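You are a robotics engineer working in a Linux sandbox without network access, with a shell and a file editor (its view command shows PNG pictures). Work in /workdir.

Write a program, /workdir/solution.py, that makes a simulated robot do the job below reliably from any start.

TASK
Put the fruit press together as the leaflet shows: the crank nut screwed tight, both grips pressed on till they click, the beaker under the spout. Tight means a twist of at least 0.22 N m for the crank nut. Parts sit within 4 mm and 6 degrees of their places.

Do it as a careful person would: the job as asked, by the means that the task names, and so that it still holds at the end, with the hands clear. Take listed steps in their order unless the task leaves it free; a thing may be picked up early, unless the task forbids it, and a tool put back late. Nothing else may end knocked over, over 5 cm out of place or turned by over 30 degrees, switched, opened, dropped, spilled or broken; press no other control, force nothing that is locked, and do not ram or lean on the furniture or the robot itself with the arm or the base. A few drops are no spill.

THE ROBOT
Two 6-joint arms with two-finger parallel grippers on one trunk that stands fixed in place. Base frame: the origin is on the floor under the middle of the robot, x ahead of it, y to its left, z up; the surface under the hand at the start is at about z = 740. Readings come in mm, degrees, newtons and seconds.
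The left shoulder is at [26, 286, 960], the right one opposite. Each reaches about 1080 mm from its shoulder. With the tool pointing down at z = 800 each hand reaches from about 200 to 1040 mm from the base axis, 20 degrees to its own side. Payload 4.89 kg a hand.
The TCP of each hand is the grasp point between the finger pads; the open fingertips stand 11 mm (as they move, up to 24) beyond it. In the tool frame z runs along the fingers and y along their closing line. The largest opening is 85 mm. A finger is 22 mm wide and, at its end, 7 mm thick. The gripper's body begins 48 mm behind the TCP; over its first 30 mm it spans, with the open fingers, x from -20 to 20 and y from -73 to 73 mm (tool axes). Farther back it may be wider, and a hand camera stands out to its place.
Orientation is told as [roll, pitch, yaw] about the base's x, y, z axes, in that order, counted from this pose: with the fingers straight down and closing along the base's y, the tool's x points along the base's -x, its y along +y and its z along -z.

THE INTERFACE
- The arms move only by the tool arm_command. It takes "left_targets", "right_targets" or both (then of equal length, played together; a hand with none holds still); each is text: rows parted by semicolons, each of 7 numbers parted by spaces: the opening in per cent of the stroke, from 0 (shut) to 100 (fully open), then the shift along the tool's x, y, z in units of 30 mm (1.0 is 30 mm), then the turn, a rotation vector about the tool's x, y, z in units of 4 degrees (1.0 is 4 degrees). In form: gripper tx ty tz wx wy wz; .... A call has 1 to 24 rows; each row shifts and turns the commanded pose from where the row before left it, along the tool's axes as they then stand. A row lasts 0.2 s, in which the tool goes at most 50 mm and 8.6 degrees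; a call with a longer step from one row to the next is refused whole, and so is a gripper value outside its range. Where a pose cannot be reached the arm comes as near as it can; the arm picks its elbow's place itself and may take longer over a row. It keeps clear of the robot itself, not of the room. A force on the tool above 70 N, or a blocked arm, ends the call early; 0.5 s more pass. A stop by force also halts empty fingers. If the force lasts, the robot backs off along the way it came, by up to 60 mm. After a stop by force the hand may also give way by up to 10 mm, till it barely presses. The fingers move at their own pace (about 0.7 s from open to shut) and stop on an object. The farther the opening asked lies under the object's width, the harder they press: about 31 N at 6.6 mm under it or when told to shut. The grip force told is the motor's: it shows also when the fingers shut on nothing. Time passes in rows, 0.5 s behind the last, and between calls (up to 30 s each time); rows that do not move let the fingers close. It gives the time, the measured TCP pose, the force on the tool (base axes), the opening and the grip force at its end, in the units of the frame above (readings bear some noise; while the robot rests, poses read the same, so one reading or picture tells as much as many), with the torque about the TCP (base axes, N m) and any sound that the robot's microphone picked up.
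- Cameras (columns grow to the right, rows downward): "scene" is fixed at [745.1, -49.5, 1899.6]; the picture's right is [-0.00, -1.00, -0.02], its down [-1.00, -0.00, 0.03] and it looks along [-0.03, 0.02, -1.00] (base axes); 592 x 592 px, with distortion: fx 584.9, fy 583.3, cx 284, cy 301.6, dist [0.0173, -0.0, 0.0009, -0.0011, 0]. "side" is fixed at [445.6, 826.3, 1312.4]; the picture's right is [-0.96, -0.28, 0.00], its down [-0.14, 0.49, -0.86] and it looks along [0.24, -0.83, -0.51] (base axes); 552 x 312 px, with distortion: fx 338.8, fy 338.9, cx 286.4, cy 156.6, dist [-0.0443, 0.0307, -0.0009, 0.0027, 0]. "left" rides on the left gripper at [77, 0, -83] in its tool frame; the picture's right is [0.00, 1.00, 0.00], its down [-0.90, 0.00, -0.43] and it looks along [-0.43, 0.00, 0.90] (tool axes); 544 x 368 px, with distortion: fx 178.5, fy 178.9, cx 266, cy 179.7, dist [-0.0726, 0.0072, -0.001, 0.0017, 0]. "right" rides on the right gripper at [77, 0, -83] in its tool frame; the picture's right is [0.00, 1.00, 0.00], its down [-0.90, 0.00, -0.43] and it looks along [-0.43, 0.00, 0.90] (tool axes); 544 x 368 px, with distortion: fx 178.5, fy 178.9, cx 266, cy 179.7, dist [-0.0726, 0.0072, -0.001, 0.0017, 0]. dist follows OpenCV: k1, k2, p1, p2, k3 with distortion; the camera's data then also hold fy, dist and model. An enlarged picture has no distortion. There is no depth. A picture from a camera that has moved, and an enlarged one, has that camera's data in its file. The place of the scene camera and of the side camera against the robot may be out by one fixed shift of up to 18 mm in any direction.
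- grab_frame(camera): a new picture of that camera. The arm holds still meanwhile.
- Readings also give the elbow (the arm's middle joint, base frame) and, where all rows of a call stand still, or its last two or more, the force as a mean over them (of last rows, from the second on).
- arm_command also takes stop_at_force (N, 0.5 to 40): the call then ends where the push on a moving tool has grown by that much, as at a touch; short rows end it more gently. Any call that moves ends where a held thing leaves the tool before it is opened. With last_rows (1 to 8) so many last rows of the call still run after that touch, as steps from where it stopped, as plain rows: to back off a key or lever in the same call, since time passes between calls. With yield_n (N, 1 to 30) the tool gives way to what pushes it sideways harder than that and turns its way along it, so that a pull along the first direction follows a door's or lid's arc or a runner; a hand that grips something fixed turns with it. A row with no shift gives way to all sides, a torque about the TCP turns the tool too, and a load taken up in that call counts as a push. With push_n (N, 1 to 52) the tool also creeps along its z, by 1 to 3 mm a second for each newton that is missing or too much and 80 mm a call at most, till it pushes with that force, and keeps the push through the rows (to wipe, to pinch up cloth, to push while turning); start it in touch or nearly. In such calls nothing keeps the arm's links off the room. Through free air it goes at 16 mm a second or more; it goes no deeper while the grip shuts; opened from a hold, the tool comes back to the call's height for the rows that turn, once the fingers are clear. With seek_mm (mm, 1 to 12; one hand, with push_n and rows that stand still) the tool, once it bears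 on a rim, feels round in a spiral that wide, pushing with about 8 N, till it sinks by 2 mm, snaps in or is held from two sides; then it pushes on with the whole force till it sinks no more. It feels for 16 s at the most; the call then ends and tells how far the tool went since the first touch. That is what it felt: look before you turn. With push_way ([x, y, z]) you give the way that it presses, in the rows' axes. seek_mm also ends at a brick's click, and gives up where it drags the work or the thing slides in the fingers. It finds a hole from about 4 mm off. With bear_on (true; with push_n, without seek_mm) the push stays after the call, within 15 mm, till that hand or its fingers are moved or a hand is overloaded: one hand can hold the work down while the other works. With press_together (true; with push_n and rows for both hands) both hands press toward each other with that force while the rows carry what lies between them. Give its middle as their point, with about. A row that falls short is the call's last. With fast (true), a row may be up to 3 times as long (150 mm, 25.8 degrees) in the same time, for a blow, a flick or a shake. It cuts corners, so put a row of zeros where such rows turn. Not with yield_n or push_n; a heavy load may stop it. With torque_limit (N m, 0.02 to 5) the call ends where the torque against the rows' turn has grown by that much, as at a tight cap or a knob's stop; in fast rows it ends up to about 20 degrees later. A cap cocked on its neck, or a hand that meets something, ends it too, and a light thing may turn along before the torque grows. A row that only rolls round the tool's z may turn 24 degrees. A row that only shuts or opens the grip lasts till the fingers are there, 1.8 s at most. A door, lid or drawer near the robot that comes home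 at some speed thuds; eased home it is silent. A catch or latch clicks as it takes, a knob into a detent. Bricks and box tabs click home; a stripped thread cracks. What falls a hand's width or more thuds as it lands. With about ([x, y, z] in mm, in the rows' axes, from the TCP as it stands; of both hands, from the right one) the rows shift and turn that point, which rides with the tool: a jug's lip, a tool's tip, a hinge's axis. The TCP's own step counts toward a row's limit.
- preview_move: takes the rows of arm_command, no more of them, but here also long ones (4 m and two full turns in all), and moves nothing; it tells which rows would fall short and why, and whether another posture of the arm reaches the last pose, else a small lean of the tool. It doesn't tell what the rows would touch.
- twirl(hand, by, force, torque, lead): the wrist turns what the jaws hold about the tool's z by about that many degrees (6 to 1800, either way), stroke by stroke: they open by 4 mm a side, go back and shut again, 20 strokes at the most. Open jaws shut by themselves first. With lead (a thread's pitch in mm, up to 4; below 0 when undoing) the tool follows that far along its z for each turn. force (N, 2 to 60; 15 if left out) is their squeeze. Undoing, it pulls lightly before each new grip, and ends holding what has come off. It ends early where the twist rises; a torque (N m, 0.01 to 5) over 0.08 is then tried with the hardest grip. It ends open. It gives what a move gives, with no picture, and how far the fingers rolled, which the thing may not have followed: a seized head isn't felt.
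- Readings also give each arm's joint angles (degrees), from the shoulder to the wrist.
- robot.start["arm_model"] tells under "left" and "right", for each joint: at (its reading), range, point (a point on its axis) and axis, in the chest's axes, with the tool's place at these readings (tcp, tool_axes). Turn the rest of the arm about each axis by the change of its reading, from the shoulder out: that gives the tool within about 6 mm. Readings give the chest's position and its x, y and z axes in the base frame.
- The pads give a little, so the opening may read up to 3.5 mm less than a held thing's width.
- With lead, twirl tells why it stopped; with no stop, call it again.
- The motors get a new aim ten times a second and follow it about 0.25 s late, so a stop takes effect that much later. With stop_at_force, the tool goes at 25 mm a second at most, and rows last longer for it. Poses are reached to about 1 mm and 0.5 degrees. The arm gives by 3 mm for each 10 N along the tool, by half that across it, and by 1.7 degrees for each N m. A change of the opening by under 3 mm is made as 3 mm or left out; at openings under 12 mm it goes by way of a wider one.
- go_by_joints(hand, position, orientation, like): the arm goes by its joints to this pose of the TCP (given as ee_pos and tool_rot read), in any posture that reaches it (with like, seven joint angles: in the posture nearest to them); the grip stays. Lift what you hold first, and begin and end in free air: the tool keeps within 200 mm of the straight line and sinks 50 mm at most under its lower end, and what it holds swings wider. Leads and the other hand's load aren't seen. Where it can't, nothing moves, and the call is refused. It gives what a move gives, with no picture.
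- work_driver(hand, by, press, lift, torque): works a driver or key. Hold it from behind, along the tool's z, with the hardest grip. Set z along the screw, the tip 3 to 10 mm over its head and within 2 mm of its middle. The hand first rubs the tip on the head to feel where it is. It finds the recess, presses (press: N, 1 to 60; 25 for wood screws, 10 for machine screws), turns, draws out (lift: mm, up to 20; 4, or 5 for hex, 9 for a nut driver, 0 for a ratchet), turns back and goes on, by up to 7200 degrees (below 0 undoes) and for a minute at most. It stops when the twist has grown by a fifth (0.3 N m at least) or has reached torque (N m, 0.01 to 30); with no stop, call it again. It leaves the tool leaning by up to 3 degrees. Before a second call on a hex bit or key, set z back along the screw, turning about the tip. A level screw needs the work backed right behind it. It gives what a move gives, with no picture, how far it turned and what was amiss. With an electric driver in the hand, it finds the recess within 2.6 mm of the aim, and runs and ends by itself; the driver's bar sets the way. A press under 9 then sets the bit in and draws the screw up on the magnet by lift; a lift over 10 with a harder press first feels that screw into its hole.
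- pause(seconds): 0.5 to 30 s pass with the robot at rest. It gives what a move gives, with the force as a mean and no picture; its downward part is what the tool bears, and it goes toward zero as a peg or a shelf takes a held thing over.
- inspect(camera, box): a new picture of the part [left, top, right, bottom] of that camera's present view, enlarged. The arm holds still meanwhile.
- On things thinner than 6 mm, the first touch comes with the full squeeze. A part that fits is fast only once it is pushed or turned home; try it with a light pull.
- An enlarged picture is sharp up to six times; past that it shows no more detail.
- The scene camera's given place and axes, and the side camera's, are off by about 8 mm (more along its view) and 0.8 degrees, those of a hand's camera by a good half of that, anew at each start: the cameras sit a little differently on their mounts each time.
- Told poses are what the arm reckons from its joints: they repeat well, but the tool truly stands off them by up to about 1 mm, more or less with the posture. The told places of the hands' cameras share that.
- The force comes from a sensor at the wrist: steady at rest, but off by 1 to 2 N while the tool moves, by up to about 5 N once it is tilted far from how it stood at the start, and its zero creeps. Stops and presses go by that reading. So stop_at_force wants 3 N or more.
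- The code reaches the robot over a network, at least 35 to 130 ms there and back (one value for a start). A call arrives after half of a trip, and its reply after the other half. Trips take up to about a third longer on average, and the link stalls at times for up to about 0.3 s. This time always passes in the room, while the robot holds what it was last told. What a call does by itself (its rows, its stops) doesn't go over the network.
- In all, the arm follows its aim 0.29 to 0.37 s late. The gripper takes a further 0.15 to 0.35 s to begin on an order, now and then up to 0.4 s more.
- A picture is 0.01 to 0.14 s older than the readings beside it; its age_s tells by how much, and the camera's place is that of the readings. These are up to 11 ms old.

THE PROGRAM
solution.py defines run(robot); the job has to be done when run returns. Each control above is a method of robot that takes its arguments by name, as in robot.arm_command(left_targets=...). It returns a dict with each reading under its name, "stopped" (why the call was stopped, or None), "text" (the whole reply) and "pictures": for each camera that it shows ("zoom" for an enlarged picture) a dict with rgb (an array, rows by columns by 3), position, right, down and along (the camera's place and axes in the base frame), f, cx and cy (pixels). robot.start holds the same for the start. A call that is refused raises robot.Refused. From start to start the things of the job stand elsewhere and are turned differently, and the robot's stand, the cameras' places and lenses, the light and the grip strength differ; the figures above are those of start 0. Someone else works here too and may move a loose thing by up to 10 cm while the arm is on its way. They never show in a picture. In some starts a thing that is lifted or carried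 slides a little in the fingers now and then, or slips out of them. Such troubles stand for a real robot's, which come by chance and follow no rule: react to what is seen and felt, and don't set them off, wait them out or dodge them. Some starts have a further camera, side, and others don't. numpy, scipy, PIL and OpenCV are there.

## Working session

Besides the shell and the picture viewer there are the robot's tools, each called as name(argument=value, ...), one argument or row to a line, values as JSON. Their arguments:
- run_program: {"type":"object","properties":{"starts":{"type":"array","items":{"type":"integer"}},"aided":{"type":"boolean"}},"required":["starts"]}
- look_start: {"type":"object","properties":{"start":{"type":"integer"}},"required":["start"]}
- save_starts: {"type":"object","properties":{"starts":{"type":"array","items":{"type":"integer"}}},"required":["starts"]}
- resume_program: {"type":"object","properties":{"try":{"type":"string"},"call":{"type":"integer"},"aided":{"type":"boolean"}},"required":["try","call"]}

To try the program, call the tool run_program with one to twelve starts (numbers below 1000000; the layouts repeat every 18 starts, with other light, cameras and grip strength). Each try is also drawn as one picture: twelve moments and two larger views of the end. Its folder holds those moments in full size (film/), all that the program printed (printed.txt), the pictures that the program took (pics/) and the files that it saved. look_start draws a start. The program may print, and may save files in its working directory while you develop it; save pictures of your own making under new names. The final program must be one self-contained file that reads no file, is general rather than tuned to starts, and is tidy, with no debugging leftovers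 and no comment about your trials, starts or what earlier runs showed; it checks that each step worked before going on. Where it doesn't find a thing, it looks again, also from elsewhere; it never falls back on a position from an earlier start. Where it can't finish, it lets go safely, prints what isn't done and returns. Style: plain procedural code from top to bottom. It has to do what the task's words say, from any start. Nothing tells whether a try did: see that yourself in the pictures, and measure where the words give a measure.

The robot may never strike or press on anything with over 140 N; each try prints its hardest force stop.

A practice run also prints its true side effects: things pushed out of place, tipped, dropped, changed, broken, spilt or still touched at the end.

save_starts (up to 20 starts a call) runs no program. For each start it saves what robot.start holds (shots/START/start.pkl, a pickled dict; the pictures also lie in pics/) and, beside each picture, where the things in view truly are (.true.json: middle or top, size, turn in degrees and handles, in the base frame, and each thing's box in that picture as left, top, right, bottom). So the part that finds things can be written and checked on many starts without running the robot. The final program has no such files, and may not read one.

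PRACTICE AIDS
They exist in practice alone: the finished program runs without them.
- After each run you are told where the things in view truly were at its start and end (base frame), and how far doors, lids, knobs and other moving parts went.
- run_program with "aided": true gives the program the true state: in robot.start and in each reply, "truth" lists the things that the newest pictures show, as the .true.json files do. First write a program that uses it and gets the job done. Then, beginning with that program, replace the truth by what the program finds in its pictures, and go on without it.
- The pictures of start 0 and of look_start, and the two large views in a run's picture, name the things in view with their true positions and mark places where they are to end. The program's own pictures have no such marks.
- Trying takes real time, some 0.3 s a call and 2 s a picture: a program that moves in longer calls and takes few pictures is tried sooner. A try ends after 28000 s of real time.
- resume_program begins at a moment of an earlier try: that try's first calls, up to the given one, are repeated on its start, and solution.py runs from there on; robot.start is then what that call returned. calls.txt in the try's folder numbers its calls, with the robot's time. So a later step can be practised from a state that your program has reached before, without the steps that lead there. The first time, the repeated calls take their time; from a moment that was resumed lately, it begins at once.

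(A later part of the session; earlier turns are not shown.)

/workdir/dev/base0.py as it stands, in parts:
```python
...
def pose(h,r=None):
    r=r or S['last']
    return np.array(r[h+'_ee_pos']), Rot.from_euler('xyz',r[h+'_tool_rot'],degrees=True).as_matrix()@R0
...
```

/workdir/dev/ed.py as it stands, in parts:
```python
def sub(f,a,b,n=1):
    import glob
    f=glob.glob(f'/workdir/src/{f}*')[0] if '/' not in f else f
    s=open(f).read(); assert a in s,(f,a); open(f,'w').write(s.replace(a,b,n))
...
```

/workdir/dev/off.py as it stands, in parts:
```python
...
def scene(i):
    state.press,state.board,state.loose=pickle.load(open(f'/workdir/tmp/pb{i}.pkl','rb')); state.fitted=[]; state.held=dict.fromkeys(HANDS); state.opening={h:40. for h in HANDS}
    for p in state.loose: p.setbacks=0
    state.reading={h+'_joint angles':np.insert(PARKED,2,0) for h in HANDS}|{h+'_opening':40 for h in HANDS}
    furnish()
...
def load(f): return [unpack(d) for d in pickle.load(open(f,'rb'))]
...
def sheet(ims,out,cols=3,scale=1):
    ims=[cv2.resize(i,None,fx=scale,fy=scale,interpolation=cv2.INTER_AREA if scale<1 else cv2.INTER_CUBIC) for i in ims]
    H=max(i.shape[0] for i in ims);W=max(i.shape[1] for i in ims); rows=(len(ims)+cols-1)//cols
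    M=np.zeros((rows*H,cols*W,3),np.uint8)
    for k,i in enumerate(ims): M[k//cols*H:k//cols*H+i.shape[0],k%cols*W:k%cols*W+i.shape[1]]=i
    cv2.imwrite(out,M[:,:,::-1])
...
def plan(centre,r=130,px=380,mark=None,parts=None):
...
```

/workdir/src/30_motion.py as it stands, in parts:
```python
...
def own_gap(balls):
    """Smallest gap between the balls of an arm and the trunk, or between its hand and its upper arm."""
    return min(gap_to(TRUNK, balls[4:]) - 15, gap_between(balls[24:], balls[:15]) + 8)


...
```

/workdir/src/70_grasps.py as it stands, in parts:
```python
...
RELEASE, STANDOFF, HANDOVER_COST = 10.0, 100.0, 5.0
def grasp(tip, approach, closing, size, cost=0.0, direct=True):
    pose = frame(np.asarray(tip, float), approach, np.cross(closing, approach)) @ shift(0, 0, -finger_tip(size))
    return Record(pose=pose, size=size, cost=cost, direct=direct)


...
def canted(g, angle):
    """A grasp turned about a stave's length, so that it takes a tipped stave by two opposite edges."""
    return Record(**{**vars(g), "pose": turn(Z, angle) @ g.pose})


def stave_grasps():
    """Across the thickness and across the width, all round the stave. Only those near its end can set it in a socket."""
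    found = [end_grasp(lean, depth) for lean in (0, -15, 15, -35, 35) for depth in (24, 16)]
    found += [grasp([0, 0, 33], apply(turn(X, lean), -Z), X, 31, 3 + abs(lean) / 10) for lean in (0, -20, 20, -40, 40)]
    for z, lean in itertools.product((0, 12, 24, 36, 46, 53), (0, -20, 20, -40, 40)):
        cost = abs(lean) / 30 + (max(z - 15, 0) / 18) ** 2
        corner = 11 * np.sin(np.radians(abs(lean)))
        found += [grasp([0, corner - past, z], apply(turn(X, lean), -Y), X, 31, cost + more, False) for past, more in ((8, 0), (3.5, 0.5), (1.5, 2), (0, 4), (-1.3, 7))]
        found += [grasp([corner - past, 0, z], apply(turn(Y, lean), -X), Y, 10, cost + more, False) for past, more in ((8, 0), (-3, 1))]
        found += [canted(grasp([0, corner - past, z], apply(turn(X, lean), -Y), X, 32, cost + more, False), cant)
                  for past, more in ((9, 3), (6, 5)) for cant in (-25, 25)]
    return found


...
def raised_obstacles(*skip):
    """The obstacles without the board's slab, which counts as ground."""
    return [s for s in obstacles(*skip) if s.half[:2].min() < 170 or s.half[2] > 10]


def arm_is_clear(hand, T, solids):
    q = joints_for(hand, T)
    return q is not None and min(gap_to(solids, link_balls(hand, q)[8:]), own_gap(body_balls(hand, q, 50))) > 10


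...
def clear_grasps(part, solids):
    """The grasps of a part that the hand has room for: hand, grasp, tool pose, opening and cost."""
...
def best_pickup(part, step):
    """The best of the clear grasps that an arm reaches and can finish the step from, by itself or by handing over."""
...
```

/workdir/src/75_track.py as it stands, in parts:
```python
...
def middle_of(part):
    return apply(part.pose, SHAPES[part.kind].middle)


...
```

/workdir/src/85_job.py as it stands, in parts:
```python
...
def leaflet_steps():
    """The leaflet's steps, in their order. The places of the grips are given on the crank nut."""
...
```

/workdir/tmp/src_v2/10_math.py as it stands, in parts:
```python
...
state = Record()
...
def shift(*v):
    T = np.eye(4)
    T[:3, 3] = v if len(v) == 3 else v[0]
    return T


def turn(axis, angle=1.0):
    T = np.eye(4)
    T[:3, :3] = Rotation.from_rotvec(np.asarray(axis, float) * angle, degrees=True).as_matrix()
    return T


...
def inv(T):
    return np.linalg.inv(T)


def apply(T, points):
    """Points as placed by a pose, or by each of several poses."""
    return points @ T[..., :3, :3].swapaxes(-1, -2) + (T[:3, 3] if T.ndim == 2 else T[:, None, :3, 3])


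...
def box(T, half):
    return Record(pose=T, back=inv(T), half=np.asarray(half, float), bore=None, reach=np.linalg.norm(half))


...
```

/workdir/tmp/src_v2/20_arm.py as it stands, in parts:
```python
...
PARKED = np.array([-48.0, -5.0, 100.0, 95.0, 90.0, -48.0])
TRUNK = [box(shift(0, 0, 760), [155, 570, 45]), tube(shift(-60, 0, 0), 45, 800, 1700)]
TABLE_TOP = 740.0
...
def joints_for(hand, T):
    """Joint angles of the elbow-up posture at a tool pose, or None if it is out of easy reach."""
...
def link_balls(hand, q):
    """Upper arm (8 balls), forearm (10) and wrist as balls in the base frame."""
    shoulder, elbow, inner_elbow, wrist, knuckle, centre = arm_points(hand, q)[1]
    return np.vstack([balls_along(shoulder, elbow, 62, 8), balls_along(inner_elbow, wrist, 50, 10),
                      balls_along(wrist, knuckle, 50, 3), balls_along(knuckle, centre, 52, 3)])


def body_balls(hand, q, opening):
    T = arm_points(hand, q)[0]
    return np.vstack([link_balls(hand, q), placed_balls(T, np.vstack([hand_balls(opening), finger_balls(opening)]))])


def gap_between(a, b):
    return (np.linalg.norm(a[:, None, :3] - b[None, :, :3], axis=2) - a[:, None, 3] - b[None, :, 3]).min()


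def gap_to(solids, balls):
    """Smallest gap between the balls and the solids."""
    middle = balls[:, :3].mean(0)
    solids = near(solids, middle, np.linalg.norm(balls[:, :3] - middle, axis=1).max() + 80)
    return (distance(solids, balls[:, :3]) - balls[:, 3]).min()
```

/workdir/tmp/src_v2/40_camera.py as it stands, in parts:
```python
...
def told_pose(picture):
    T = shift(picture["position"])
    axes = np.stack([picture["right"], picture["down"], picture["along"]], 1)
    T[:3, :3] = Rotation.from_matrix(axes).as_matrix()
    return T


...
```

```bash
cd /workdir; cat src/85_job.py
```

```text
# ---------------------------------------------------------------- fastening

def reach_for(tools, solids):
    """The hand and the first of the tool poses that it can get to from above, the easiest way round."""
    for group in tools:
        options = [(effort(hand, joints_for(hand, T)), hand, T) for hand in HANDS for T in group
                   if arm_is_clear(hand, T, solids) and arm_is_clear(hand, shift(0, 0, 30) @ T, solids)]
        if options:
            return min(options, key=lambda option: option[0])[1:]
    raise Setback("neither hand can get there")


def start_thread(hand):
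    """Turn the crank nut, which is held on the spindle's tip, till its thread has taken."""
    axis = shift(state.press[:3, 3])
    for _ in range(3):
        play(hand, [axis @ turn(Z, -8 * k) @ inv(axis) @ state.aim[hand] for k in range(1, 6)], push_n=5)


def tighten(step, seen):
    """Screw the crank nut down by its hub. Returns whether the twist rose to the full torque."""
    hub = np.r_[state.press[:2, 3], seen.pose[2, 3] + 16.5 + finger_tip(32)]
    hand, T = reach_for([frame(hub, -Z) @ ALL_ROUND], obstacles())
    state.opening[hand] = 44.0
    travel(hand, shift(0, 0, 30) @ T)
    state.way_out[hand] = state.aim[hand]
    if feel(hand, T, 4) > 4:
        raise Setback("the fingers do not get round the crank nut")
    for by in (1440, 720, 360, 360):
        reply = ask("twirl", hand=hand, by=by, force=30, torque=TORQUE, lead=THREAD_PITCH)
        state.aim[hand], state.opening[hand] = measured(hand), width(hand)
        state.way_out[hand] = shift(0, 0, 40) @ state.aim[hand]
        log("  twirl", measured(hand)[:3, 3] - state.press[:3, 3], reply["stopped"], width(hand), joints(hand)[5])  #D
        if reply["stopped"]:
            break
    let_go(hand)
    return "torque asked" in (reply["stopped"] or "")


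def press_home(step, seen, forces=(8, 16)):
    """Press on the top of a part with the shut fingertips, harder and harder till it clicks. Returns whether it did."""
    top = apply(seen.pose, SHAPES[seen.kind].middle) + SHAPES[seen.kind].half[2] * unit(seen.pose[:3, 2] * seen.pose[2, 2])
    if seen.kind == "hoop":
        top = top + 70 * unit(np.cross(seen.pose[:3, 2], np.cross(Z, seen.pose[:3, 2])) + 1e-6 * X)
    tips = [turn(Y, lean) @ POINTING_DOWN @ shift(11 * np.sign(lean), 0, -finger_tip(0)) for lean in (0, 12, 20, 28)]
    hand, T = reach_for([shift(top) @ ALL_ROUND @ tip for tip in tips], obstacles())
    state.opening[hand], state.loose = 0.0, state.loose + [seen]
    try:
        travel(hand, shift(0, 0, 30) @ T)
    finally:
        state.loose.pop()
    state.way_out[hand] = state.aim[hand]
    glide(hand, shift(0, 0, 8) @ T)
    if feel(hand, shift(0, 0, -14) @ T, 4, 3.0) == 0:
        raise Setback(f"the fingers miss the {seen.kind}")
    for force in forces:
        bear_down(hand, force)
        log("  pressed", force, round(measured(hand)[2, 3] - T[2, 3], 1), state.reading[hand + "_force"], round(slope(-T[:3, 2])))  #D
        if clicked():
            break
    state.way_out[hand] = None
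    glide(hand, shift(0, 0, 45) @ state.aim[hand], step=10.0)
    return clicked()


def clicked():
    return "snap" in state.heard or "click" in state.heard


def click_on(step, seen):
    """Press a grip that stands on its pin till it clicks."""
    return clicked() or press_home(step, seen, (14, 22, 30, 38, 45, 52))


# ---------------------------------------------------------------- the job

TORQUE, THREAD_PITCH, ATTEMPTS = 0.33, 2.0, 14


def plain_step(name, kind, place, offsets, **options):
    """A step: a part, its place on the press, and the offsets that it comes in by.

    Coming down, it may catch on a rim so far over the last offset; it may be let go slack over that, and is felt for so far beyond."""
    step = Record(name=name, kind=kind, place=place, ways=[[shift(offset) for offset in offsets]], rim=0.0, slack=5.0, beyond=6.0,
                  force=6.0, least_gap=1.5, fasten=None, press_followed=False, left_at=None)
    vars(step).update(options)
    return step


def spindle_step(name, kind, height, **options):
    return plain_step(name, kind, shift(0, 0, height), [(SPINDLE_TOP + 12 - height) * Z, 0 * Z], **{"force": 8.0, **options})


def stave_step(number, socket):
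    """A stave goes straight down into its socket; at the end of the arm's reach it starts tilted toward the robot."""
    place = turn(Z, 36 * socket) @ shift(SOCKET_RADIUS, 0, FLOOR + 55) @ turn(Z, 90)
    step = plain_step(f"stave {number}", "stave", place, [124 * Z, 0 * Z], rim=SOCKET_TOP - FLOOR, slack=7.0, beyond=12.0)
    foot = apply(place, -55 * Z)
    step.ways.append([shift(foot + 124 * Z) @ turn(Y, 11) @ shift(-foot), shift(26 * Z), HOME])
    return step


def leaflet_steps():
    """The leaflet's steps, in their order. The places of the grips are given on the crank nut."""
    steps = [spindle_step("drain disc", "disc", FLOOR), spindle_step("pressing plate", "plate", 86),
             spindle_step("lower block", "block", 112), spindle_step("upper block", "block", 148)]
    steps += [stave_step(number + 1, socket) for number, socket in enumerate((5, 4, 6, 3, 7, 2, 8, 1, 9, 0))]
    steps += [plain_step("hoop", "hoop", shift(0, 0, 160.5), [32 * Z, 7 * Z], rim=9.0, least_gap=-1.0),
              spindle_step("washer", "washer", 184, least_gap=0.3),
              plain_step("crank nut", "crank", shift(0, 0, 194), [31 * Z, 11 * Z], rim=7.0, slack=4.5, fasten=tighten)]
    steps += [plain_step(name, "grip", shift(side * PIN_PLACE, 0, 14), [26 * Z, 1 * Z], rim=11.0, fasten=click_on)
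              for name, side in (("first grip", -1), ("second grip", 1))]
    steps += [plain_step("beaker", "beaker", shift(RING_PLACE, 0, 6), [55 * X + 50 * Z, 55 * X + 6.5 * Z, 6.5 * Z, 0 * Z], rim=2.5, slack=2.8, force=4.0)]
    return steps


def deliver(step):
    """Fetch the part of a step and leave it at its place."""
    for hand in HANDS:
        if state.held[hand] and state.held[hand].setbacks > 2:
            put_down(hand)
    hand = next((hand for hand in HANDS if state.held[hand]), None) or pick(step)
    if not state.held[hand].direct:
        hand = hand_over(hand, step)
    state.heard = ""
    place = set_in(hand, step)
    if step.kind == "crank":
        start_thread(hand)
    step.left_at, step.hand, step.fast = place, hand, step.fasten is None
    let_go(hand)


def inspect_step(step):
    """Look at the part that was left at its place: from where the hands are, and from other sides if it does not seem right."""
    shape, place = SHAPES[step.kind], state.press @ step.left_at
    middle, radius = apply(place, shape.middle), 1.1 * np.linalg.norm(shape.half) + 20
    seen = sight_part(step.kind, place, [view for camera in HANDS for view in anchored(camera, middle, radius)])
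    for hand in (step.hand, OTHER[step.hand]):
        if not (seen.home if step.fast else seen.there):
            state.loose.append(Record(kind=step.kind, pose=shift(0, 0, 12) @ place))
            try:
                views = look_around(hand, middle, 250, radius, lean=40, count=4, start=fresh_side())
            finally:
                state.loose.pop()
            again = sight_part(step.kind, place, views)
            if again.there:
                return again
    return seen


def complete(step):
    """Do what is left of a step, up to seeing its part home and fast."""
    if step.left_at is None:
        deliver(step)
    for _ in range(3):
        seen = inspect_step(step)
        if seen.home and step.fast:
            pose = state.press @ step.left_at
            state.fitted.append(Record(kind=step.kind, pose=frame(pose[:3, 3], Z, seen.pose[:3, 0]) if step.kind == "crank" else pose))
            return
        if not seen.there or step.kind not in ("stave", "hoop", "crank", "grip"):
            break
        if step.fasten:
            step.fast = step.fasten(step, seen)
        else:
            press_home(step, seen)
    if not (seen.there and step.fasten):
        state.loose.append(Record(kind=step.kind, pose=seen.pose, setbacks=-3, score=0.0))
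        state.lost_at[step.kind], step.left_at = seen.pose[:3, 3], None
    raise Setback(f"the {step.kind} is not home")


def recover():
    """After a setback, find out what the hands still hold and bring them back into free air."""
    for hand in HANDS:
        held = state.held[hand]
        if held:
            set_jaws(hand, 0)
            held.setbacks += 1 if holds_well(hand) else 3
            if width(hand) < 3:
                state.held[hand], state.lost_at[held.kind] = None, state.aim[hand][:3, 3]
        if state.way_out[hand] is not None:
            glide(hand, state.way_out[hand], step=12.0)
            state.way_out[hand] = None


def persist(action, arguments):
    """Try an action with one argument after another till it works. Returns whether it did."""
    for number, argument in enumerate(arguments):
        try:
            if number:
                recover()
            action(argument)
            return True
        except Setback as trouble:
            log("SETBACK", trouble)  #D
            state.trouble = trouble
    return False


def stand_clear(hand):
    if state.held[hand]:
        put_down(hand)
    if state.way_out[hand] is not None:
        recover()
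    park(hand)


def wake(robot):
    state.robot, state.reading, state.heard = robot, robot.start, ""
    state.aim = {hand: measured(hand) for hand in HANDS}
    state.opening = {hand: 85.0 for hand in HANDS}
    state.held, state.way_out = dict.fromkeys(HANDS), dict.fromkeys(HANDS)
    state.lenses = robot.start["pictures"]
    state.trim = {camera: np.eye(4) for camera in robot.start["pictures"]}
    state.mount = {hand: inv(measured(hand)) @ told_pose(robot.start["pictures"][hand]) for hand in HANDS}
    state.loose, state.fitted, state.lost_at, state.missed = [], [], {}, set()
    state.furniture = [box(shift(700, 0, TABLE_TOP), [500, 700, 270])]
    state.random = np.random.default_rng(0)


def run(robot):
    wake(robot)
    left = leaflet_steps()
    if resumed(robot, left) or persist(survey, ("scene", "left", "right", "scene")):  #D
    #F if persist(survey, ("scene", "left", "right", "scene")):
        while left:
            step = left[0]
            if skipped(20 - len(left)): left.pop(0); continue  #D
            if 20 - len(left) >= STOP: break  #D
            dump(20 - len(left))  #D
            if step.kind == "grip":
                crank = next(part for part in state.fitted if part.kind == "crank")
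                step.place = inv(state.press) @ crank.pose @ step.place
            if not persist(complete, [step] * ATTEMPTS):
                break
            left.pop(0)
    if left:
        print(f"Not done: {', '.join(step.name for step in left)}. Stopped because {state.trouble}.")
    for hand in sorted(HANDS, key=lambda hand: state.held[hand] is None):
        persist(stand_clear, [hand] * 3)
```

```bash
cd /workdir; export OMP_NUM_THREADS=1; cat > tmp/q.py <<'E'
exec(open('/workdir/dev/off.py').read())
scene(9)
ims=[]
st=[p for p in state.loose if p.kind=='stave']
for p in st: print((middle_of(p)-state.press[:3,3]).round(), p.pose[:3,:3].T.round(2).tolist(), apply(inv(state.board),middle_of(p)).round(), round(p.score,2))
p=min(st,key=lambda p:np.linalg.norm(middle_of(p)-state.press[:3,3]-[-238,402,-1]))
ims.append(plan(middle_of(p),130,500,mark=p))
print(middle_of(p))
state.loose=[q for q in state.loose if q.kind!='stave' or q is p]
g=clear_grasps(p,raised_obstacles(p)); print(len(g))
for w in sorted(g,key=lambda w:w.cost)[:12]: print(w.hand,w.grasp.size,round(w.cost,1),w.tool[:3,3],w.tool[:3,2],joints_for(w.hand,w.tool), [arm_is_clear(w.hand,T,raised_obstacles(p)) for T in (w.tool, w.tool @ shift(0, 0, -STANDOFF), shift(0, 0, 125) @ w.tool)])
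sheet(ims,'tmp/a.png',1)
E
python tmp/q.py
```

```text
[-204.   91.   13.] [[-0.32, 0.92, -0.23], [-0.34, 0.12, 0.93], [0.89, 0.37, 0.27]] [-154.   91.   14.] 0.72
[-100.  128.   18.] [[-0.81, 0.22, 0.55], [0.55, -0.04, 0.83], [0.2, 0.98, -0.09]] [-50. 128.  19.] 0.71
[-189.   48.    5.] [[0.98, -0.2, -0.0], [-0.0, -0.0, -1.0], [0.2, 0.98, -0.0]] [-139.   48.    6.] 0.69
[-51. 113.  46.] [[0.79, 0.61, 0.01], [-0.48, 0.62, 0.62], [0.37, -0.5, 0.78]] [ -1. 114.  46.] 0.68
[-238.  402.   -1.] [[0.91, -0.0, 0.41], [0.41, 0.0, -0.91], [-0.0, 1.0, 0.0]] [-188.  402.   -0.] 0.66
[ 69. 506.  -7.] [[0.92, -0.39, 0.01], [0.01, -0.0, -1.0], [0.39, 0.92, 0.0]] [119. 506.  -7.] 0.63
[-223.  238.   13.] [[0.18, -0.98, -0.01], [-0.36, -0.08, 0.93], [-0.92, -0.16, -0.37]] [-173.  239.   13.] 0.62
[-102.  315.   54.] [[-0.23, 0.97, 0.0], [-0.93, -0.22, -0.29], [-0.28, -0.07, 0.96]] [-52. 315.  55.] 0.59
[ -63. -137.    6.] [[-0.02, -1.0, -0.0], [0.0, 0.0, -1.0], [1.0, -0.02, 0.0]] [ -13. -137.    6.] 0.58
[-124.  327.   56.] [[0.0, -1.0, 0.01], [0.99, 0.01, 0.14], [-0.14, 0.01, 0.99]] [-74. 328.  56.] 0.58
[212.36 431.33 751.22]
820
left 31 5.6 [203.42 431.24 770.93] [ 0.41  0.   -0.91] None [False, False, False]
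left 31 5.6 [203.42 431.24 770.93] [ 0.41  0.   -0.91] None [False, False, False]
left 31 5.6 [203.43 419.24 770.88] [ 0.41  0.   -0.91] None [False, False, False]
left 31 5.6 [203.41 443.24 770.98] [ 0.41  0.   -0.91] None [False, False, False]
left 31 5.6 [203.42 431.24 770.93] [ 0.41  0.   -0.91] None [False, False, False]
left 31 5.6 [203.42 431.24 770.93] [ 0.41  0.   -0.91] None [False, False, False]
left 31 5.6 [203.43 419.24 770.88] [ 0.41  0.   -0.91] None [False, False, False]
left 31 5.6 [203.41 443.24 770.98] [ 0.41  0.   -0.91] None [False, False, False]
left 31 5.9 [202.43 439.15 773.12] [ 0.39 -0.34 -0.86] None [False, False, False]
left 31 5.9 [202.43 439.15 773.12] [ 0.39 -0.34 -0.86] None [False, False, False]
left 31 5.9 [202.42 451.15 773.17] [ 0.39 -0.34 -0.86] None [False, False, False]
left 31 5.9 [202.43 439.15 773.12] [ 0.39 -0.34 -0.86] None [False, False, False]
```

View /workdir/tmp/a.png

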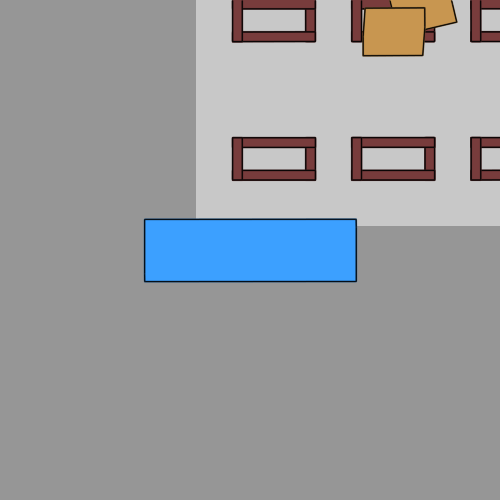

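```bash
cd /workdir; export OMP_NUM_THREADS=1; cat > tmp/q.py <<'E'
exec(open('/workdir/dev/off.py').read())
scene(9)
st=[p for p in state.loose if p.kind=='stave']
p=min(st,key=lambda p:np.linalg.norm(middle_of(p)-state.press[:3,3]-[-238,402,-1]))
state.loose=[q for q in state.loose if q.kind!='stave' or q is p]
S=raised_obstacles(p)
g=clear_grasps(p,S); print(len(g))
n=0
for w in sorted(g,key=lambda w:w.cost):
    qs=[joints_for(w.hand,T) for T in (w.tool, w.tool @ shift(0, 0, -STANDOFF), shift(0, 0, 125) @ w.tool)]
    if qs[0] is None: continue
    n+=1
    if n<30: print(w.hand,w.grasp.size,round(w.cost,1),w.tool[:3,3].round(),w.tool[:3,2],qs[0].round(),[None if q is None else (round(gap_to(S,link_balls(w.hand,q)[8:])),round(gap_to(TRUNK, body_balls(w.hand,q,50)[4:]) - 15), round(gap_between(body_balls(w.hand,q,50)[24:], body_balls(w.hand,q,50)[:15]) + 8)) for q in qs])
print(n)
import pickle
s=pickle.load(open('shots/9/start.pkl','rb'))
for j in s['arm_model']['left']['joints'] if 'joints' in s['arm_model']['left'] else [s['arm_model']['left']]: print(j)
E
python tmp/q.py
```

```text
820
left 32 10.8 [212. 492. 767.] [-0.01 -0.64 -0.77] [-85.   3. 156. 120.  87.   4.] [(474, -21, 57), (473, 16, 86), (474, 55, 34)]
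left 32 12.3 [212. 499. 767.] [-0.01 -0.64 -0.77] [-85.   4. 155. 120.  87.   4.] [(474, -21, 62), (473, 16, 93), (474, 55, 40)]
left 32 12.8 [212. 492. 770.] [-0.01 -0.64 -0.77] [-85.   2. 156. 119.  87.   4.] [(474, -20, 55), (473, 18, 86), (474, 58, 36)]
left 32 14.3 [212. 499. 770.] [-0.01 -0.64 -0.77] [-85.   3. 155. 119.  87.   4.] [(474, -20, 60), (473, 18, 93), (474, 58, 42)]
right 31 16.8 [203. 407. 771.] [ 0.41  0.   -0.91] [ 78.  61.  57. 124. 114. 166.] [(168, -52, 169), None, (293, -40, 175)]
right 31 16.8 [203. 407. 771.] [ 0.41  0.   -0.91] [ 78.  61.  57. 124. 114. -14.] [(168, -52, 169), (281, -53, 174), (293, -40, 175)]
right 31 16.9 [203. 419. 771.] [ 0.41  0.   -0.91] [ 78.  63.  54. 122. 114. 167.] [(168, -54, 170), None, (293, -45, 175)]
right 31 16.9 [203. 419. 771.] [ 0.41  0.   -0.91] [ 78.  63.  54. 122. 114. -13.] [(168, -54, 170), (270, -59, 175), (293, -45, 175)]
right 31 17.2 [203. 431. 771.] [ 0.41  0.   -0.91] [ 78.  65.  50. 120. 114. 167.] [(168, -55, 172), None, (293, -50, 176)]
right 31 17.2 [203. 431. 771.] [ 0.41  0.   -0.91] [ 78.  65.  50. 120. 114. -13.] [(168, -55, 172), (267, -64, 175), (293, -50, 176)]
right 31 17.2 [203. 431. 771.] [ 0.41  0.   -0.91] [ 78.  65.  50. 120. 114. -13.] [(168, -55, 172), (267, -64, 175), (293, -50, 176)]
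right 31 17.2 [203. 431. 771.] [ 0.41  0.   -0.91] [ 78.  65.  50. 120. 114. 167.] [(168, -55, 172), None, (293, -50, 176)]
right 31 17.5 [203. 443. 771.] [ 0.41  0.   -0.91] [ 78.  67.  45. 118. 114. -13.] [(168, -56, 173), (267, -69, 176), (291, -54, 176)]
right 31 17.5 [203. 443. 771.] [ 0.41  0.   -0.91] [ 78.  67.  45. 118. 114. 167.] [(168, -56, 173), None, (291, -54, 176)]
right 31 17.6 [202. 399. 773.] [ 0.39  0.35 -0.85] [ 76.  55.  78. 160. 107. 157.] [(122, -41, 141), (214, -8, 146), (249, -9, 152)]
right 31 17.6 [202. 399. 773.] [ 0.39  0.35 -0.85] [ 76.  55.  78. 160. 107. -23.] [(122, -41, 141), (214, -8, 146), (249, -9, 152)]
right 31 17.6 [202. 411. 773.] [ 0.39  0.35 -0.85] [ 76.  56.  75. 158. 107. 158.] [(122, -41, 142), (214, -14, 147), (254, -15, 153)]
right 31 17.6 [202. 411. 773.] [ 0.39  0.35 -0.85] [ 76.  56.  75. 158. 107. -22.] [(122, -41, 142), (214, -14, 147), (254, -15, 153)]
right 31 17.7 [203. 395. 771.] [ 0.41  0.   -0.91] [ 77.  59.  61. 126. 114. 166.] [(168, -49, 168), None, (291, -34, 174)]
right 31 17.7 [203. 395. 771.] [ 0.41  0.   -0.91] [ 77.  59.  61. 126. 114. -14.] [(168, -49, 168), (305, -47, 173), (291, -34, 174)]
right 31 17.9 [202. 423. 773.] [ 0.39  0.35 -0.85] [ 76.  58.  72. 157. 107. -22.] [(122, -41, 144), (214, -20, 148), (247, -20, 154)]
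right 31 17.9 [202. 423. 773.] [ 0.39  0.35 -0.85] [ 76.  58.  72. 157. 107. 158.] [(122, -41, 144), (214, -20, 148), (247, -20, 154)]
right 31 17.9 [202. 423. 773.] [ 0.39  0.35 -0.85] [ 76.  58.  72. 157. 107. 158.] [(122, -41, 144), (214, -20, 148), (247, -20, 154)]
right 31 17.9 [202. 423. 773.] [ 0.39  0.35 -0.85] [ 76.  58.  72. 157. 107. -22.] [(122, -41, 144), (214, -20, 148), (247, -20, 154)]
right 31 18.0 [203. 455. 771.] [ 0.41  0.   -0.91] [ 78.  69.  41. 115. 114. -13.] [(169, -57, 174), (268, -73, 176), (289, -57, 176)]
right 31 18.0 [203. 455. 771.] [ 0.41  0.   -0.91] [ 78.  69.  41. 115. 114. 167.] [(169, -57, 174), None, (289, -57, 176)]
right 31 18.1 [202. 447. 773.] [ 0.39  0.35 -0.85] [ 77.  60.  66. 153. 107. -22.] [(122, -45, 147), (214, -31, 151), (245, -31, 157)]
right 31 18.1 [202. 447. 773.] [ 0.39  0.35 -0.85] [ 77.  60.  66. 153. 107. 158.] [(122, -45, 147), (214, -31, 151), (245, -31, 157)]
right 31 18.1 [203. 407. 772.] [ 0.41  0.   -0.91] [ 78.  61.  57. 124. 114. 166.] [(170, -52, 169), None, (294, -40, 175)]
257
{'at': [-10.88, 6.74, 0.0, 84.21, 90.97, 89.95, -10.87], 'range': [[-170.0, 170.0], [-95.0, 112.0], [0.0, 0.0], [2.0, 164.0], [-66.0, 273.0], [-170.0, 170.0], [-175.0, 175.0]], 'point': [[60.0, 420.0, 0.0], [86.0, 284.5, 0.0], [86.0, 284.5, 0.0], [110.3, 422.5, 422.1], [495.2, 496.5, 415.6], [519.2, 371.8, 415.6], [617.4, 390.6, 315.6]], 'axis': [[0.0, 0.0, -1.0], [-0.1887, 0.982, 0.0], [0.0, 0.0, 0.0], [-0.1887, 0.982, 0.0], [0.1887, -0.982, 0.0], [0.982, 0.1887, 0.0003], [-0.0004, 0.0008, 1.0]], 'slides': [False, False, False, False, False, False, False], 'tcp': [617.5, 390.5, 173.5], 'tool_axes': [[-1.0, -0.0001, -0.0004], [-0.0001, 1.0, -0.0008], [0.0004, -0.0008, -1.0]]}
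```

```bash
cd /workdir; ls shots/9/pics; python -c "
import cv2
a=cv2.imread('shots/9/pics/000_scene.png'); cv2.imwrite('tmp/a.png',cv2.resize(a,None,fx=1.6,fy=1.6,interpolation=cv2.INTER_CUBIC))"
```

```text
000_left.json
000_left.png
000_left.true.json
000_right.json
000_right.png
000_right.true.json
000_scene.json
000_scene.png
000_scene.true.json
000_side.json
000_side.png
000_side.true.json
```

View /workdir/tmp/a.png

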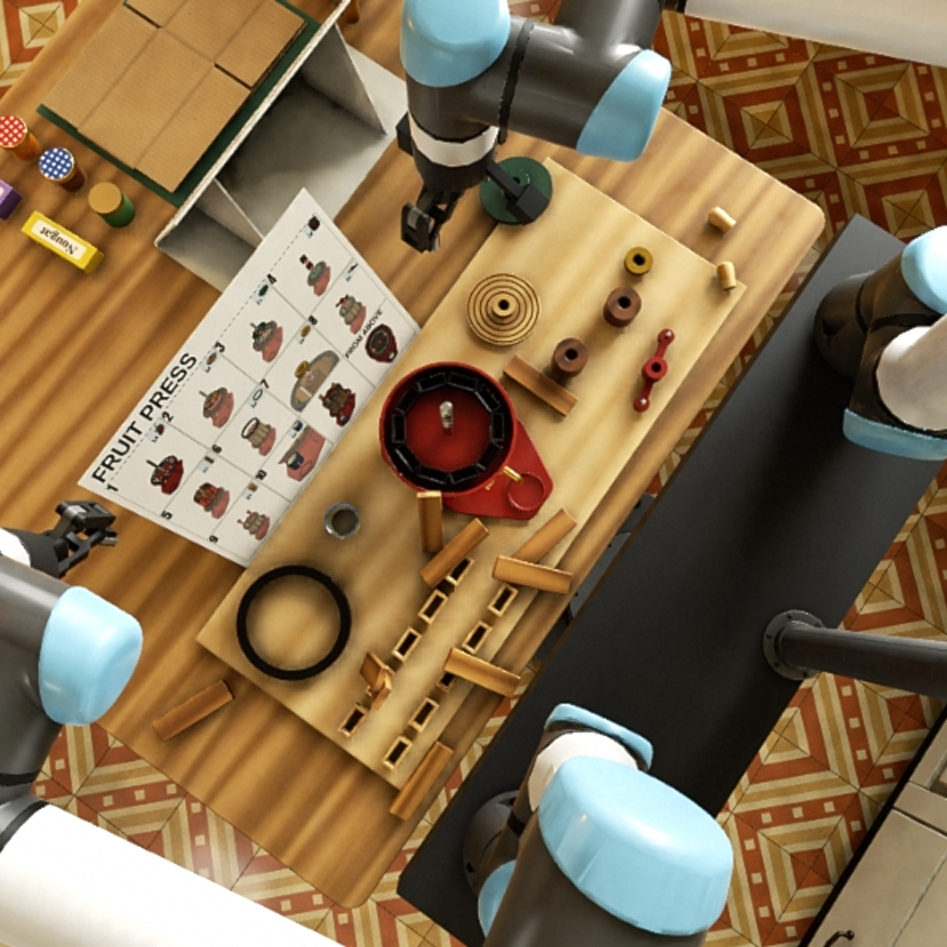

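```bash
cd /workdir; export OMP_NUM_THREADS=1; cat > tmp/q.py <<'E'
exec(open('/workdir/dev/off.py').read())
ims=[]
for i,cam in ((9,'scene'),(9,'side'),(2,'scene'),(2,'side'),(14,'side'),(15,'side')):
    s=pickle.load(open(f'shots/{i}/start.pkl','rb'))
    if cam not in s['pictures']: continue
    p=s['pictures'][cam]; T=told_pose(p); im=cv2.resize(np.ascontiguousarray(p['rgb']),None,fx=1.3,fy=1.3)
    K=np.array([[p['f'],0,p['cx']],[0,p.get('fy',p['f']),p['cy']],[0,0,1]])
    for z,col in ((805,(255,0,0)),(715,(0,255,255))):
        P=np.vstack([np.linspace(a,b,40) for a,b in (((155,-570,z),(155,570,z)),((155,570,z),(-155,570,z)),((155,-570,z),(-155,-570,z)))])
        c=apply(inv(T),P); c=c[c[:,2]>50]
        u=cv2.projectPoints(c,np.zeros(3),np.zeros(3),K,np.array(p['dist'],float))[0][:,0]*1.3
        for x in u:
            if np.abs(x).max()<3000: cv2.circle(im,tuple(x.astype(int)),2,col,-1)
    ims.append(im); print(i,cam,T[:3,3])
sheet(ims,'tmp/a.png',2)
E
python tmp/q.py
```

```text
9 scene [ 316.1  190.1 1944.1]
9 side [ -53.7 -814.9 1256.6]
2 scene [ 362.7 -142.7 1909.7]
2 side [ -12.2  784.4 1489.7]
14 side [  -7.8 -732.2 1398.3]
15 side [ 100.5  945.7 1468.9]
```

View /workdir/tmp/a.png

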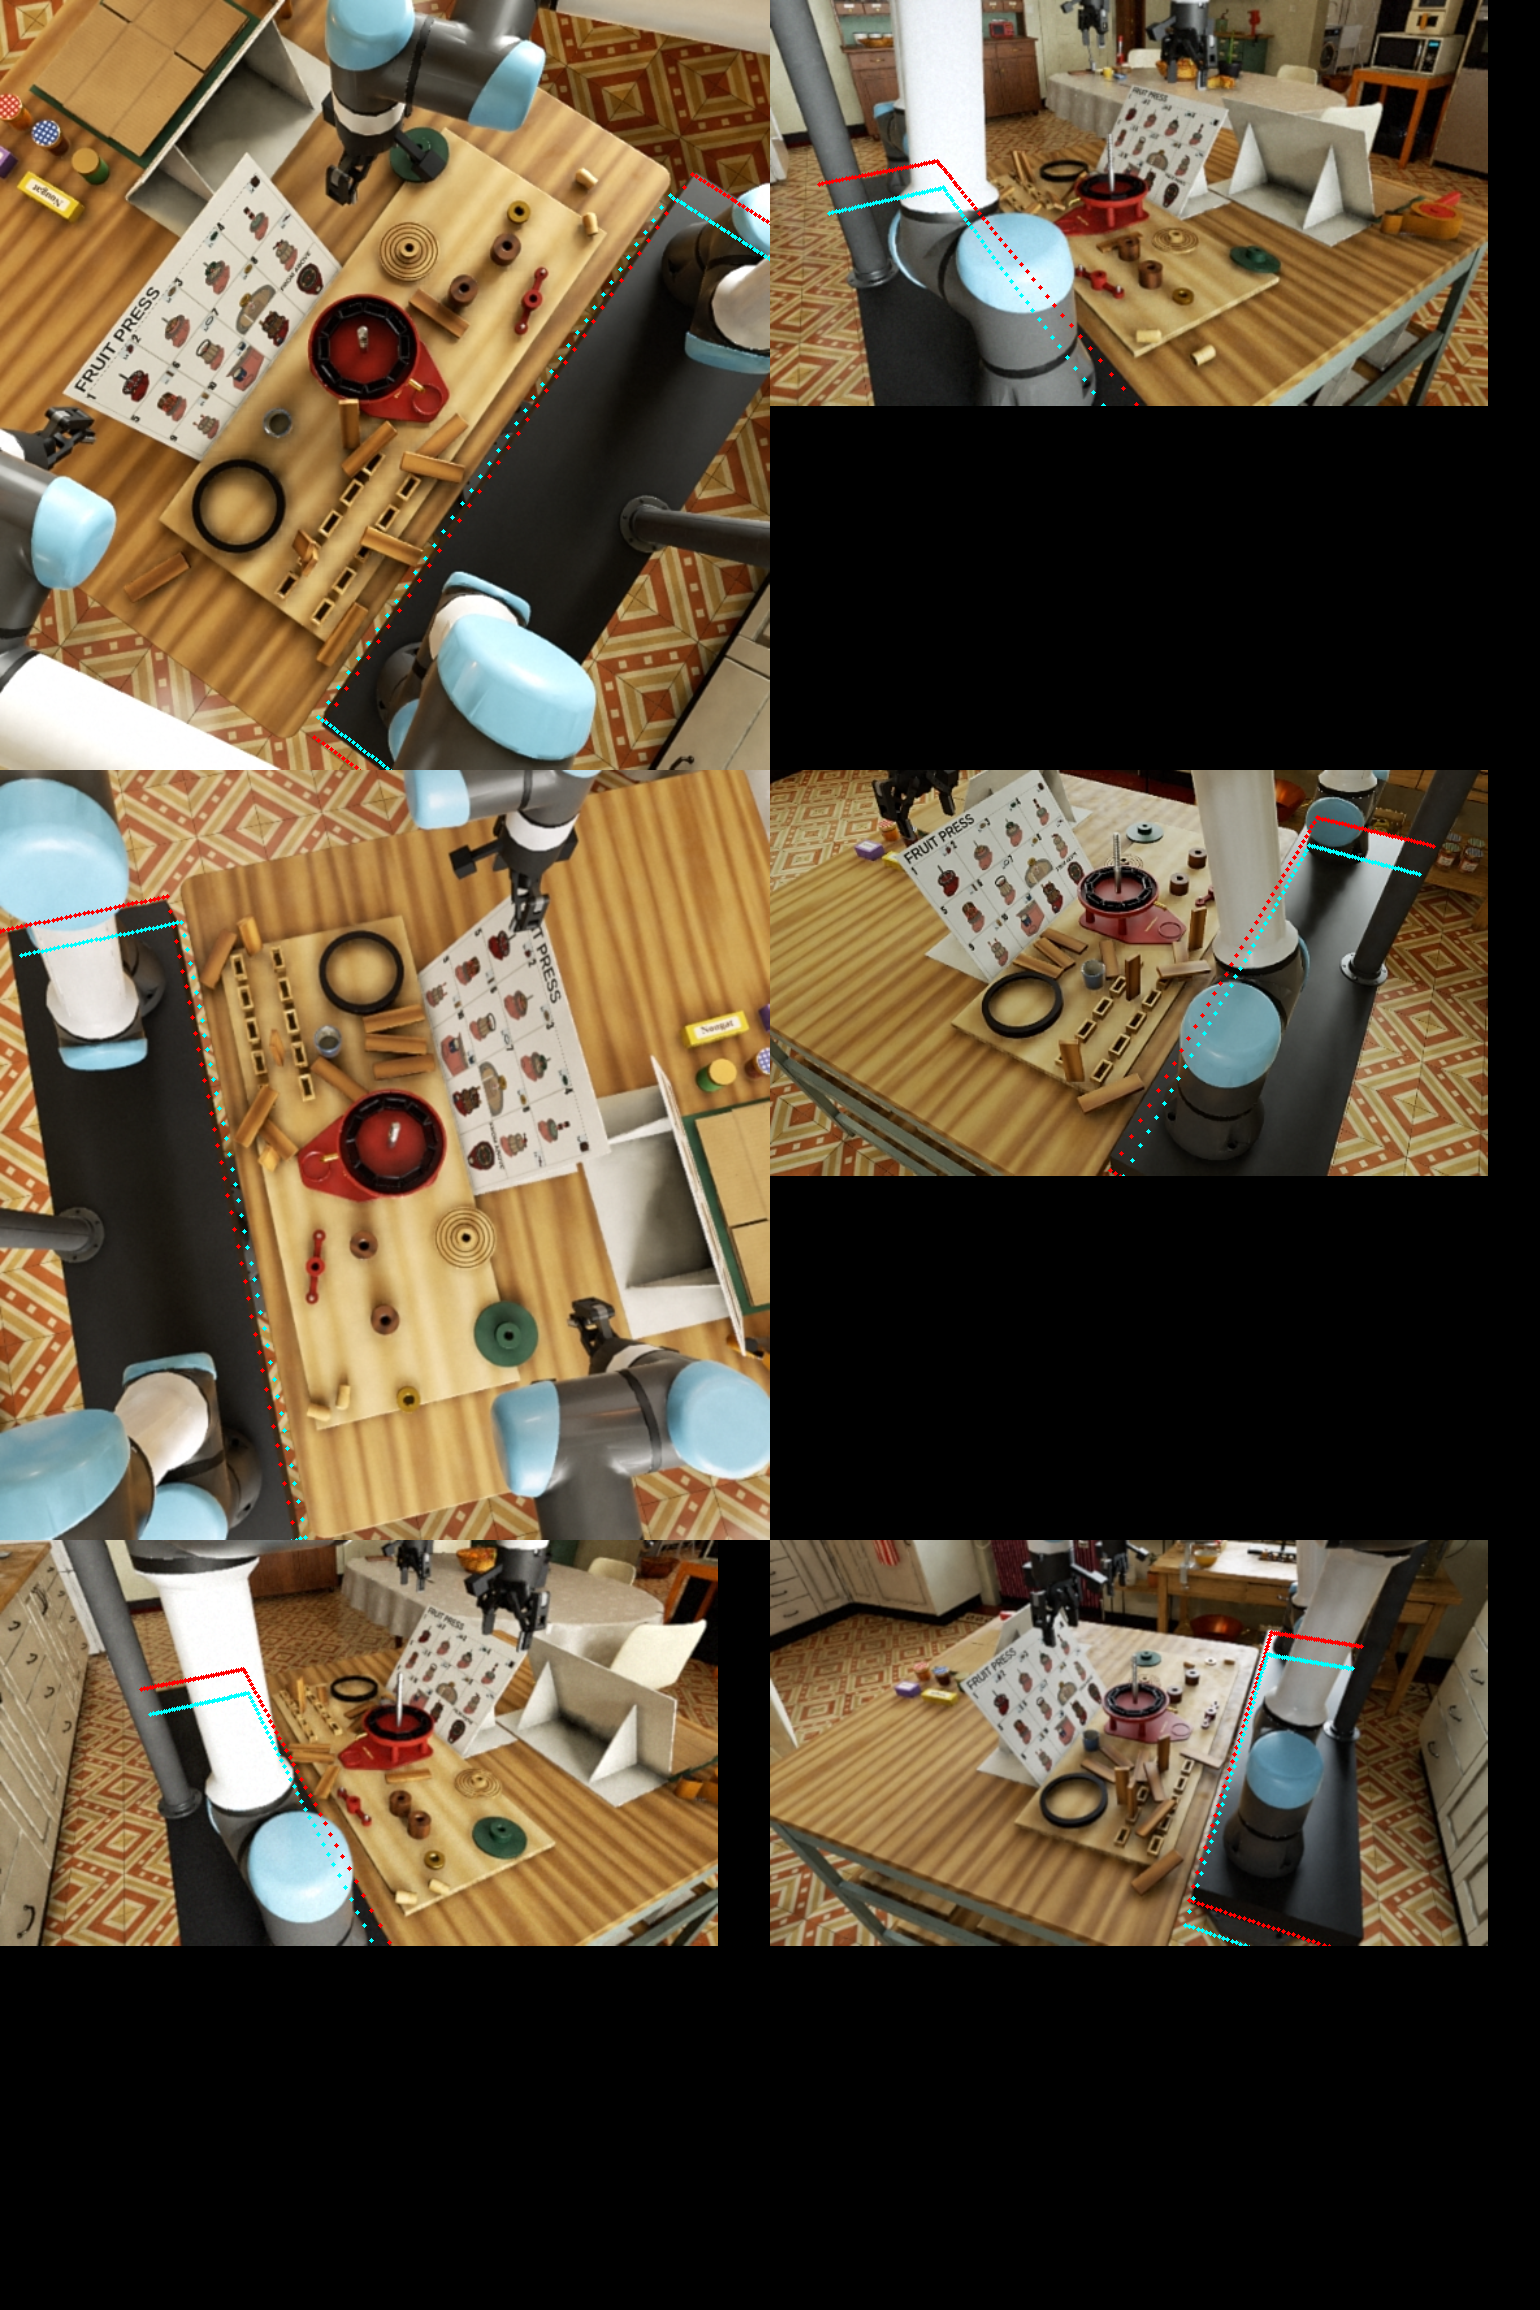

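```bash
cd /workdir; export OMP_NUM_THREADS=1; cat dev/ed.py; cat > tmp/e.py <<'E'
exec(open('/workdir/dev/ed.py').read())
sub('20',"TRUNK = [box(shift(0, 0, 760), [155, 570, 45])","TRUNK = [box(shift(0, 0, 760), [161, 572, 39])")
sub('30',"min(gap_to(TRUNK, balls[4:]) - 15, gap_between(balls[24:], balls[:15]) + 8)","min(gap_to(TRUNK, balls[4:24]) - 15, gap_to(TRUNK, balls[24:]), gap_between(balls[24:], balls[:15]) + 8)")
sub('70',"""        found += [canted(grasp([0, corner - past, z], apply(turn(X, lean), -Y), X, 32, cost + more, False), cant)
                  for past, more in ((9, 3), (6, 5)) for cant in (-25, 25)]""","""        found += [canted(grasp([0, corner - past, z], apply(turn(X, lean), -Y), X, 32, cost + more, False), side * cant)
                  for cant, past, more in ((25, 9, 3), (25, 6, 5), (40, 10, 8)) for side in (-1, 1)]""")
sub('70',"""    return Record(**{**vars(g), "pose": turn(Z, angle) @ g.pose})""","""    return Record(**{**vars(g), "pose": turn(Z, angle) @ g.pose})""")
E
python tmp/e.py; cat > tmp/q.py <<'E'
exec(open('/workdir/dev/off.py').read())
scene(9)
st=[p for p in state.loose if p.kind=='stave']
p=min(st,key=lambda p:np.linalg.norm(middle_of(p)-state.press[:3,3]-[-238,402,-1]))
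state.loose=[q for q in state.loose if q.kind!='stave' or q is p]
S=raised_obstacles(p)
g=clear_grasps(p,S); print(len(g))
n=0
for w in sorted(g,key=lambda w:w.cost):
    qs=[joints_for(w.hand,T) for T in (w.tool, w.tool @ shift(0, 0, -STANDOFF), shift(0, 0, 125) @ w.tool)]
    if qs[0] is None or w.hand=='right': continue
    n+=1
    if n<30: print(w.hand,w.grasp.size,round(w.cost,1),w.tool[:3,3].round(),w.tool[:3,2],qs[0].round(),[None if q is None else (round(gap_to(S,link_balls(w.hand,q)[8:])),round(gap_to(TRUNK, body_balls(w.hand,q,50)[4:])), round(gap_between(body_balls(w.hand,q,50)[24:], body_balls(w.hand,q,50)[:15]) + 8)) for q in qs])
print(n)
w=best_pickup(p,leaflet_steps()[8]); print(w and (w.cost,w.tool))
E
python tmp/q.py
```

```text
def sub(f,a,b,n=1):
    import glob
    f=glob.glob(f'/workdir/src/{f}*')[0] if '/' not in f else f
    s=open(f).read(); assert a in s,(f,a); open(f,'w').write(s.replace(a,b,n))
def redo(f,name,text):
    """replace a top-level function"""
    import glob,re
    f=glob.glob(f'/workdir/src/{f}*')[0]; s=open(f).read()
    m=re.search(r'^def '+name+r'\(.*?(?=^\S|\Z)',s,re.S|re.M); assert m,(f,name)
    rest=s[m.end():]; text=text.strip('\n')
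    open(f,'w').write(s[:m.start()]+(text+('\n\n\n' if rest else '\n') if text else '')+rest)
820
left 32 10.8 [212. 492. 767.] [-0.01 -0.64 -0.77] [-85.   3. 156. 120.  87.   4.] [(474, -9, 57), (473, 30, 86), (474, 74, 34)]
left 32 12.3 [212. 499. 767.] [-0.01 -0.64 -0.77] [-85.   4. 155. 120.  87.   4.] [(474, -9, 62), (473, 30, 93), (474, 74, 40)]
left 32 12.8 [212. 492. 770.] [-0.01 -0.64 -0.77] [-85.   2. 156. 119.  87.   4.] [(474, -9, 55), (473, 33, 86), (474, 76, 36)]
left 32 14.3 [212. 499. 770.] [-0.01 -0.64 -0.77] [-85.   3. 155. 119.  87.   4.] [(474, -9, 60), (473, 33, 93), (474, 76, 42)]
4
None
```

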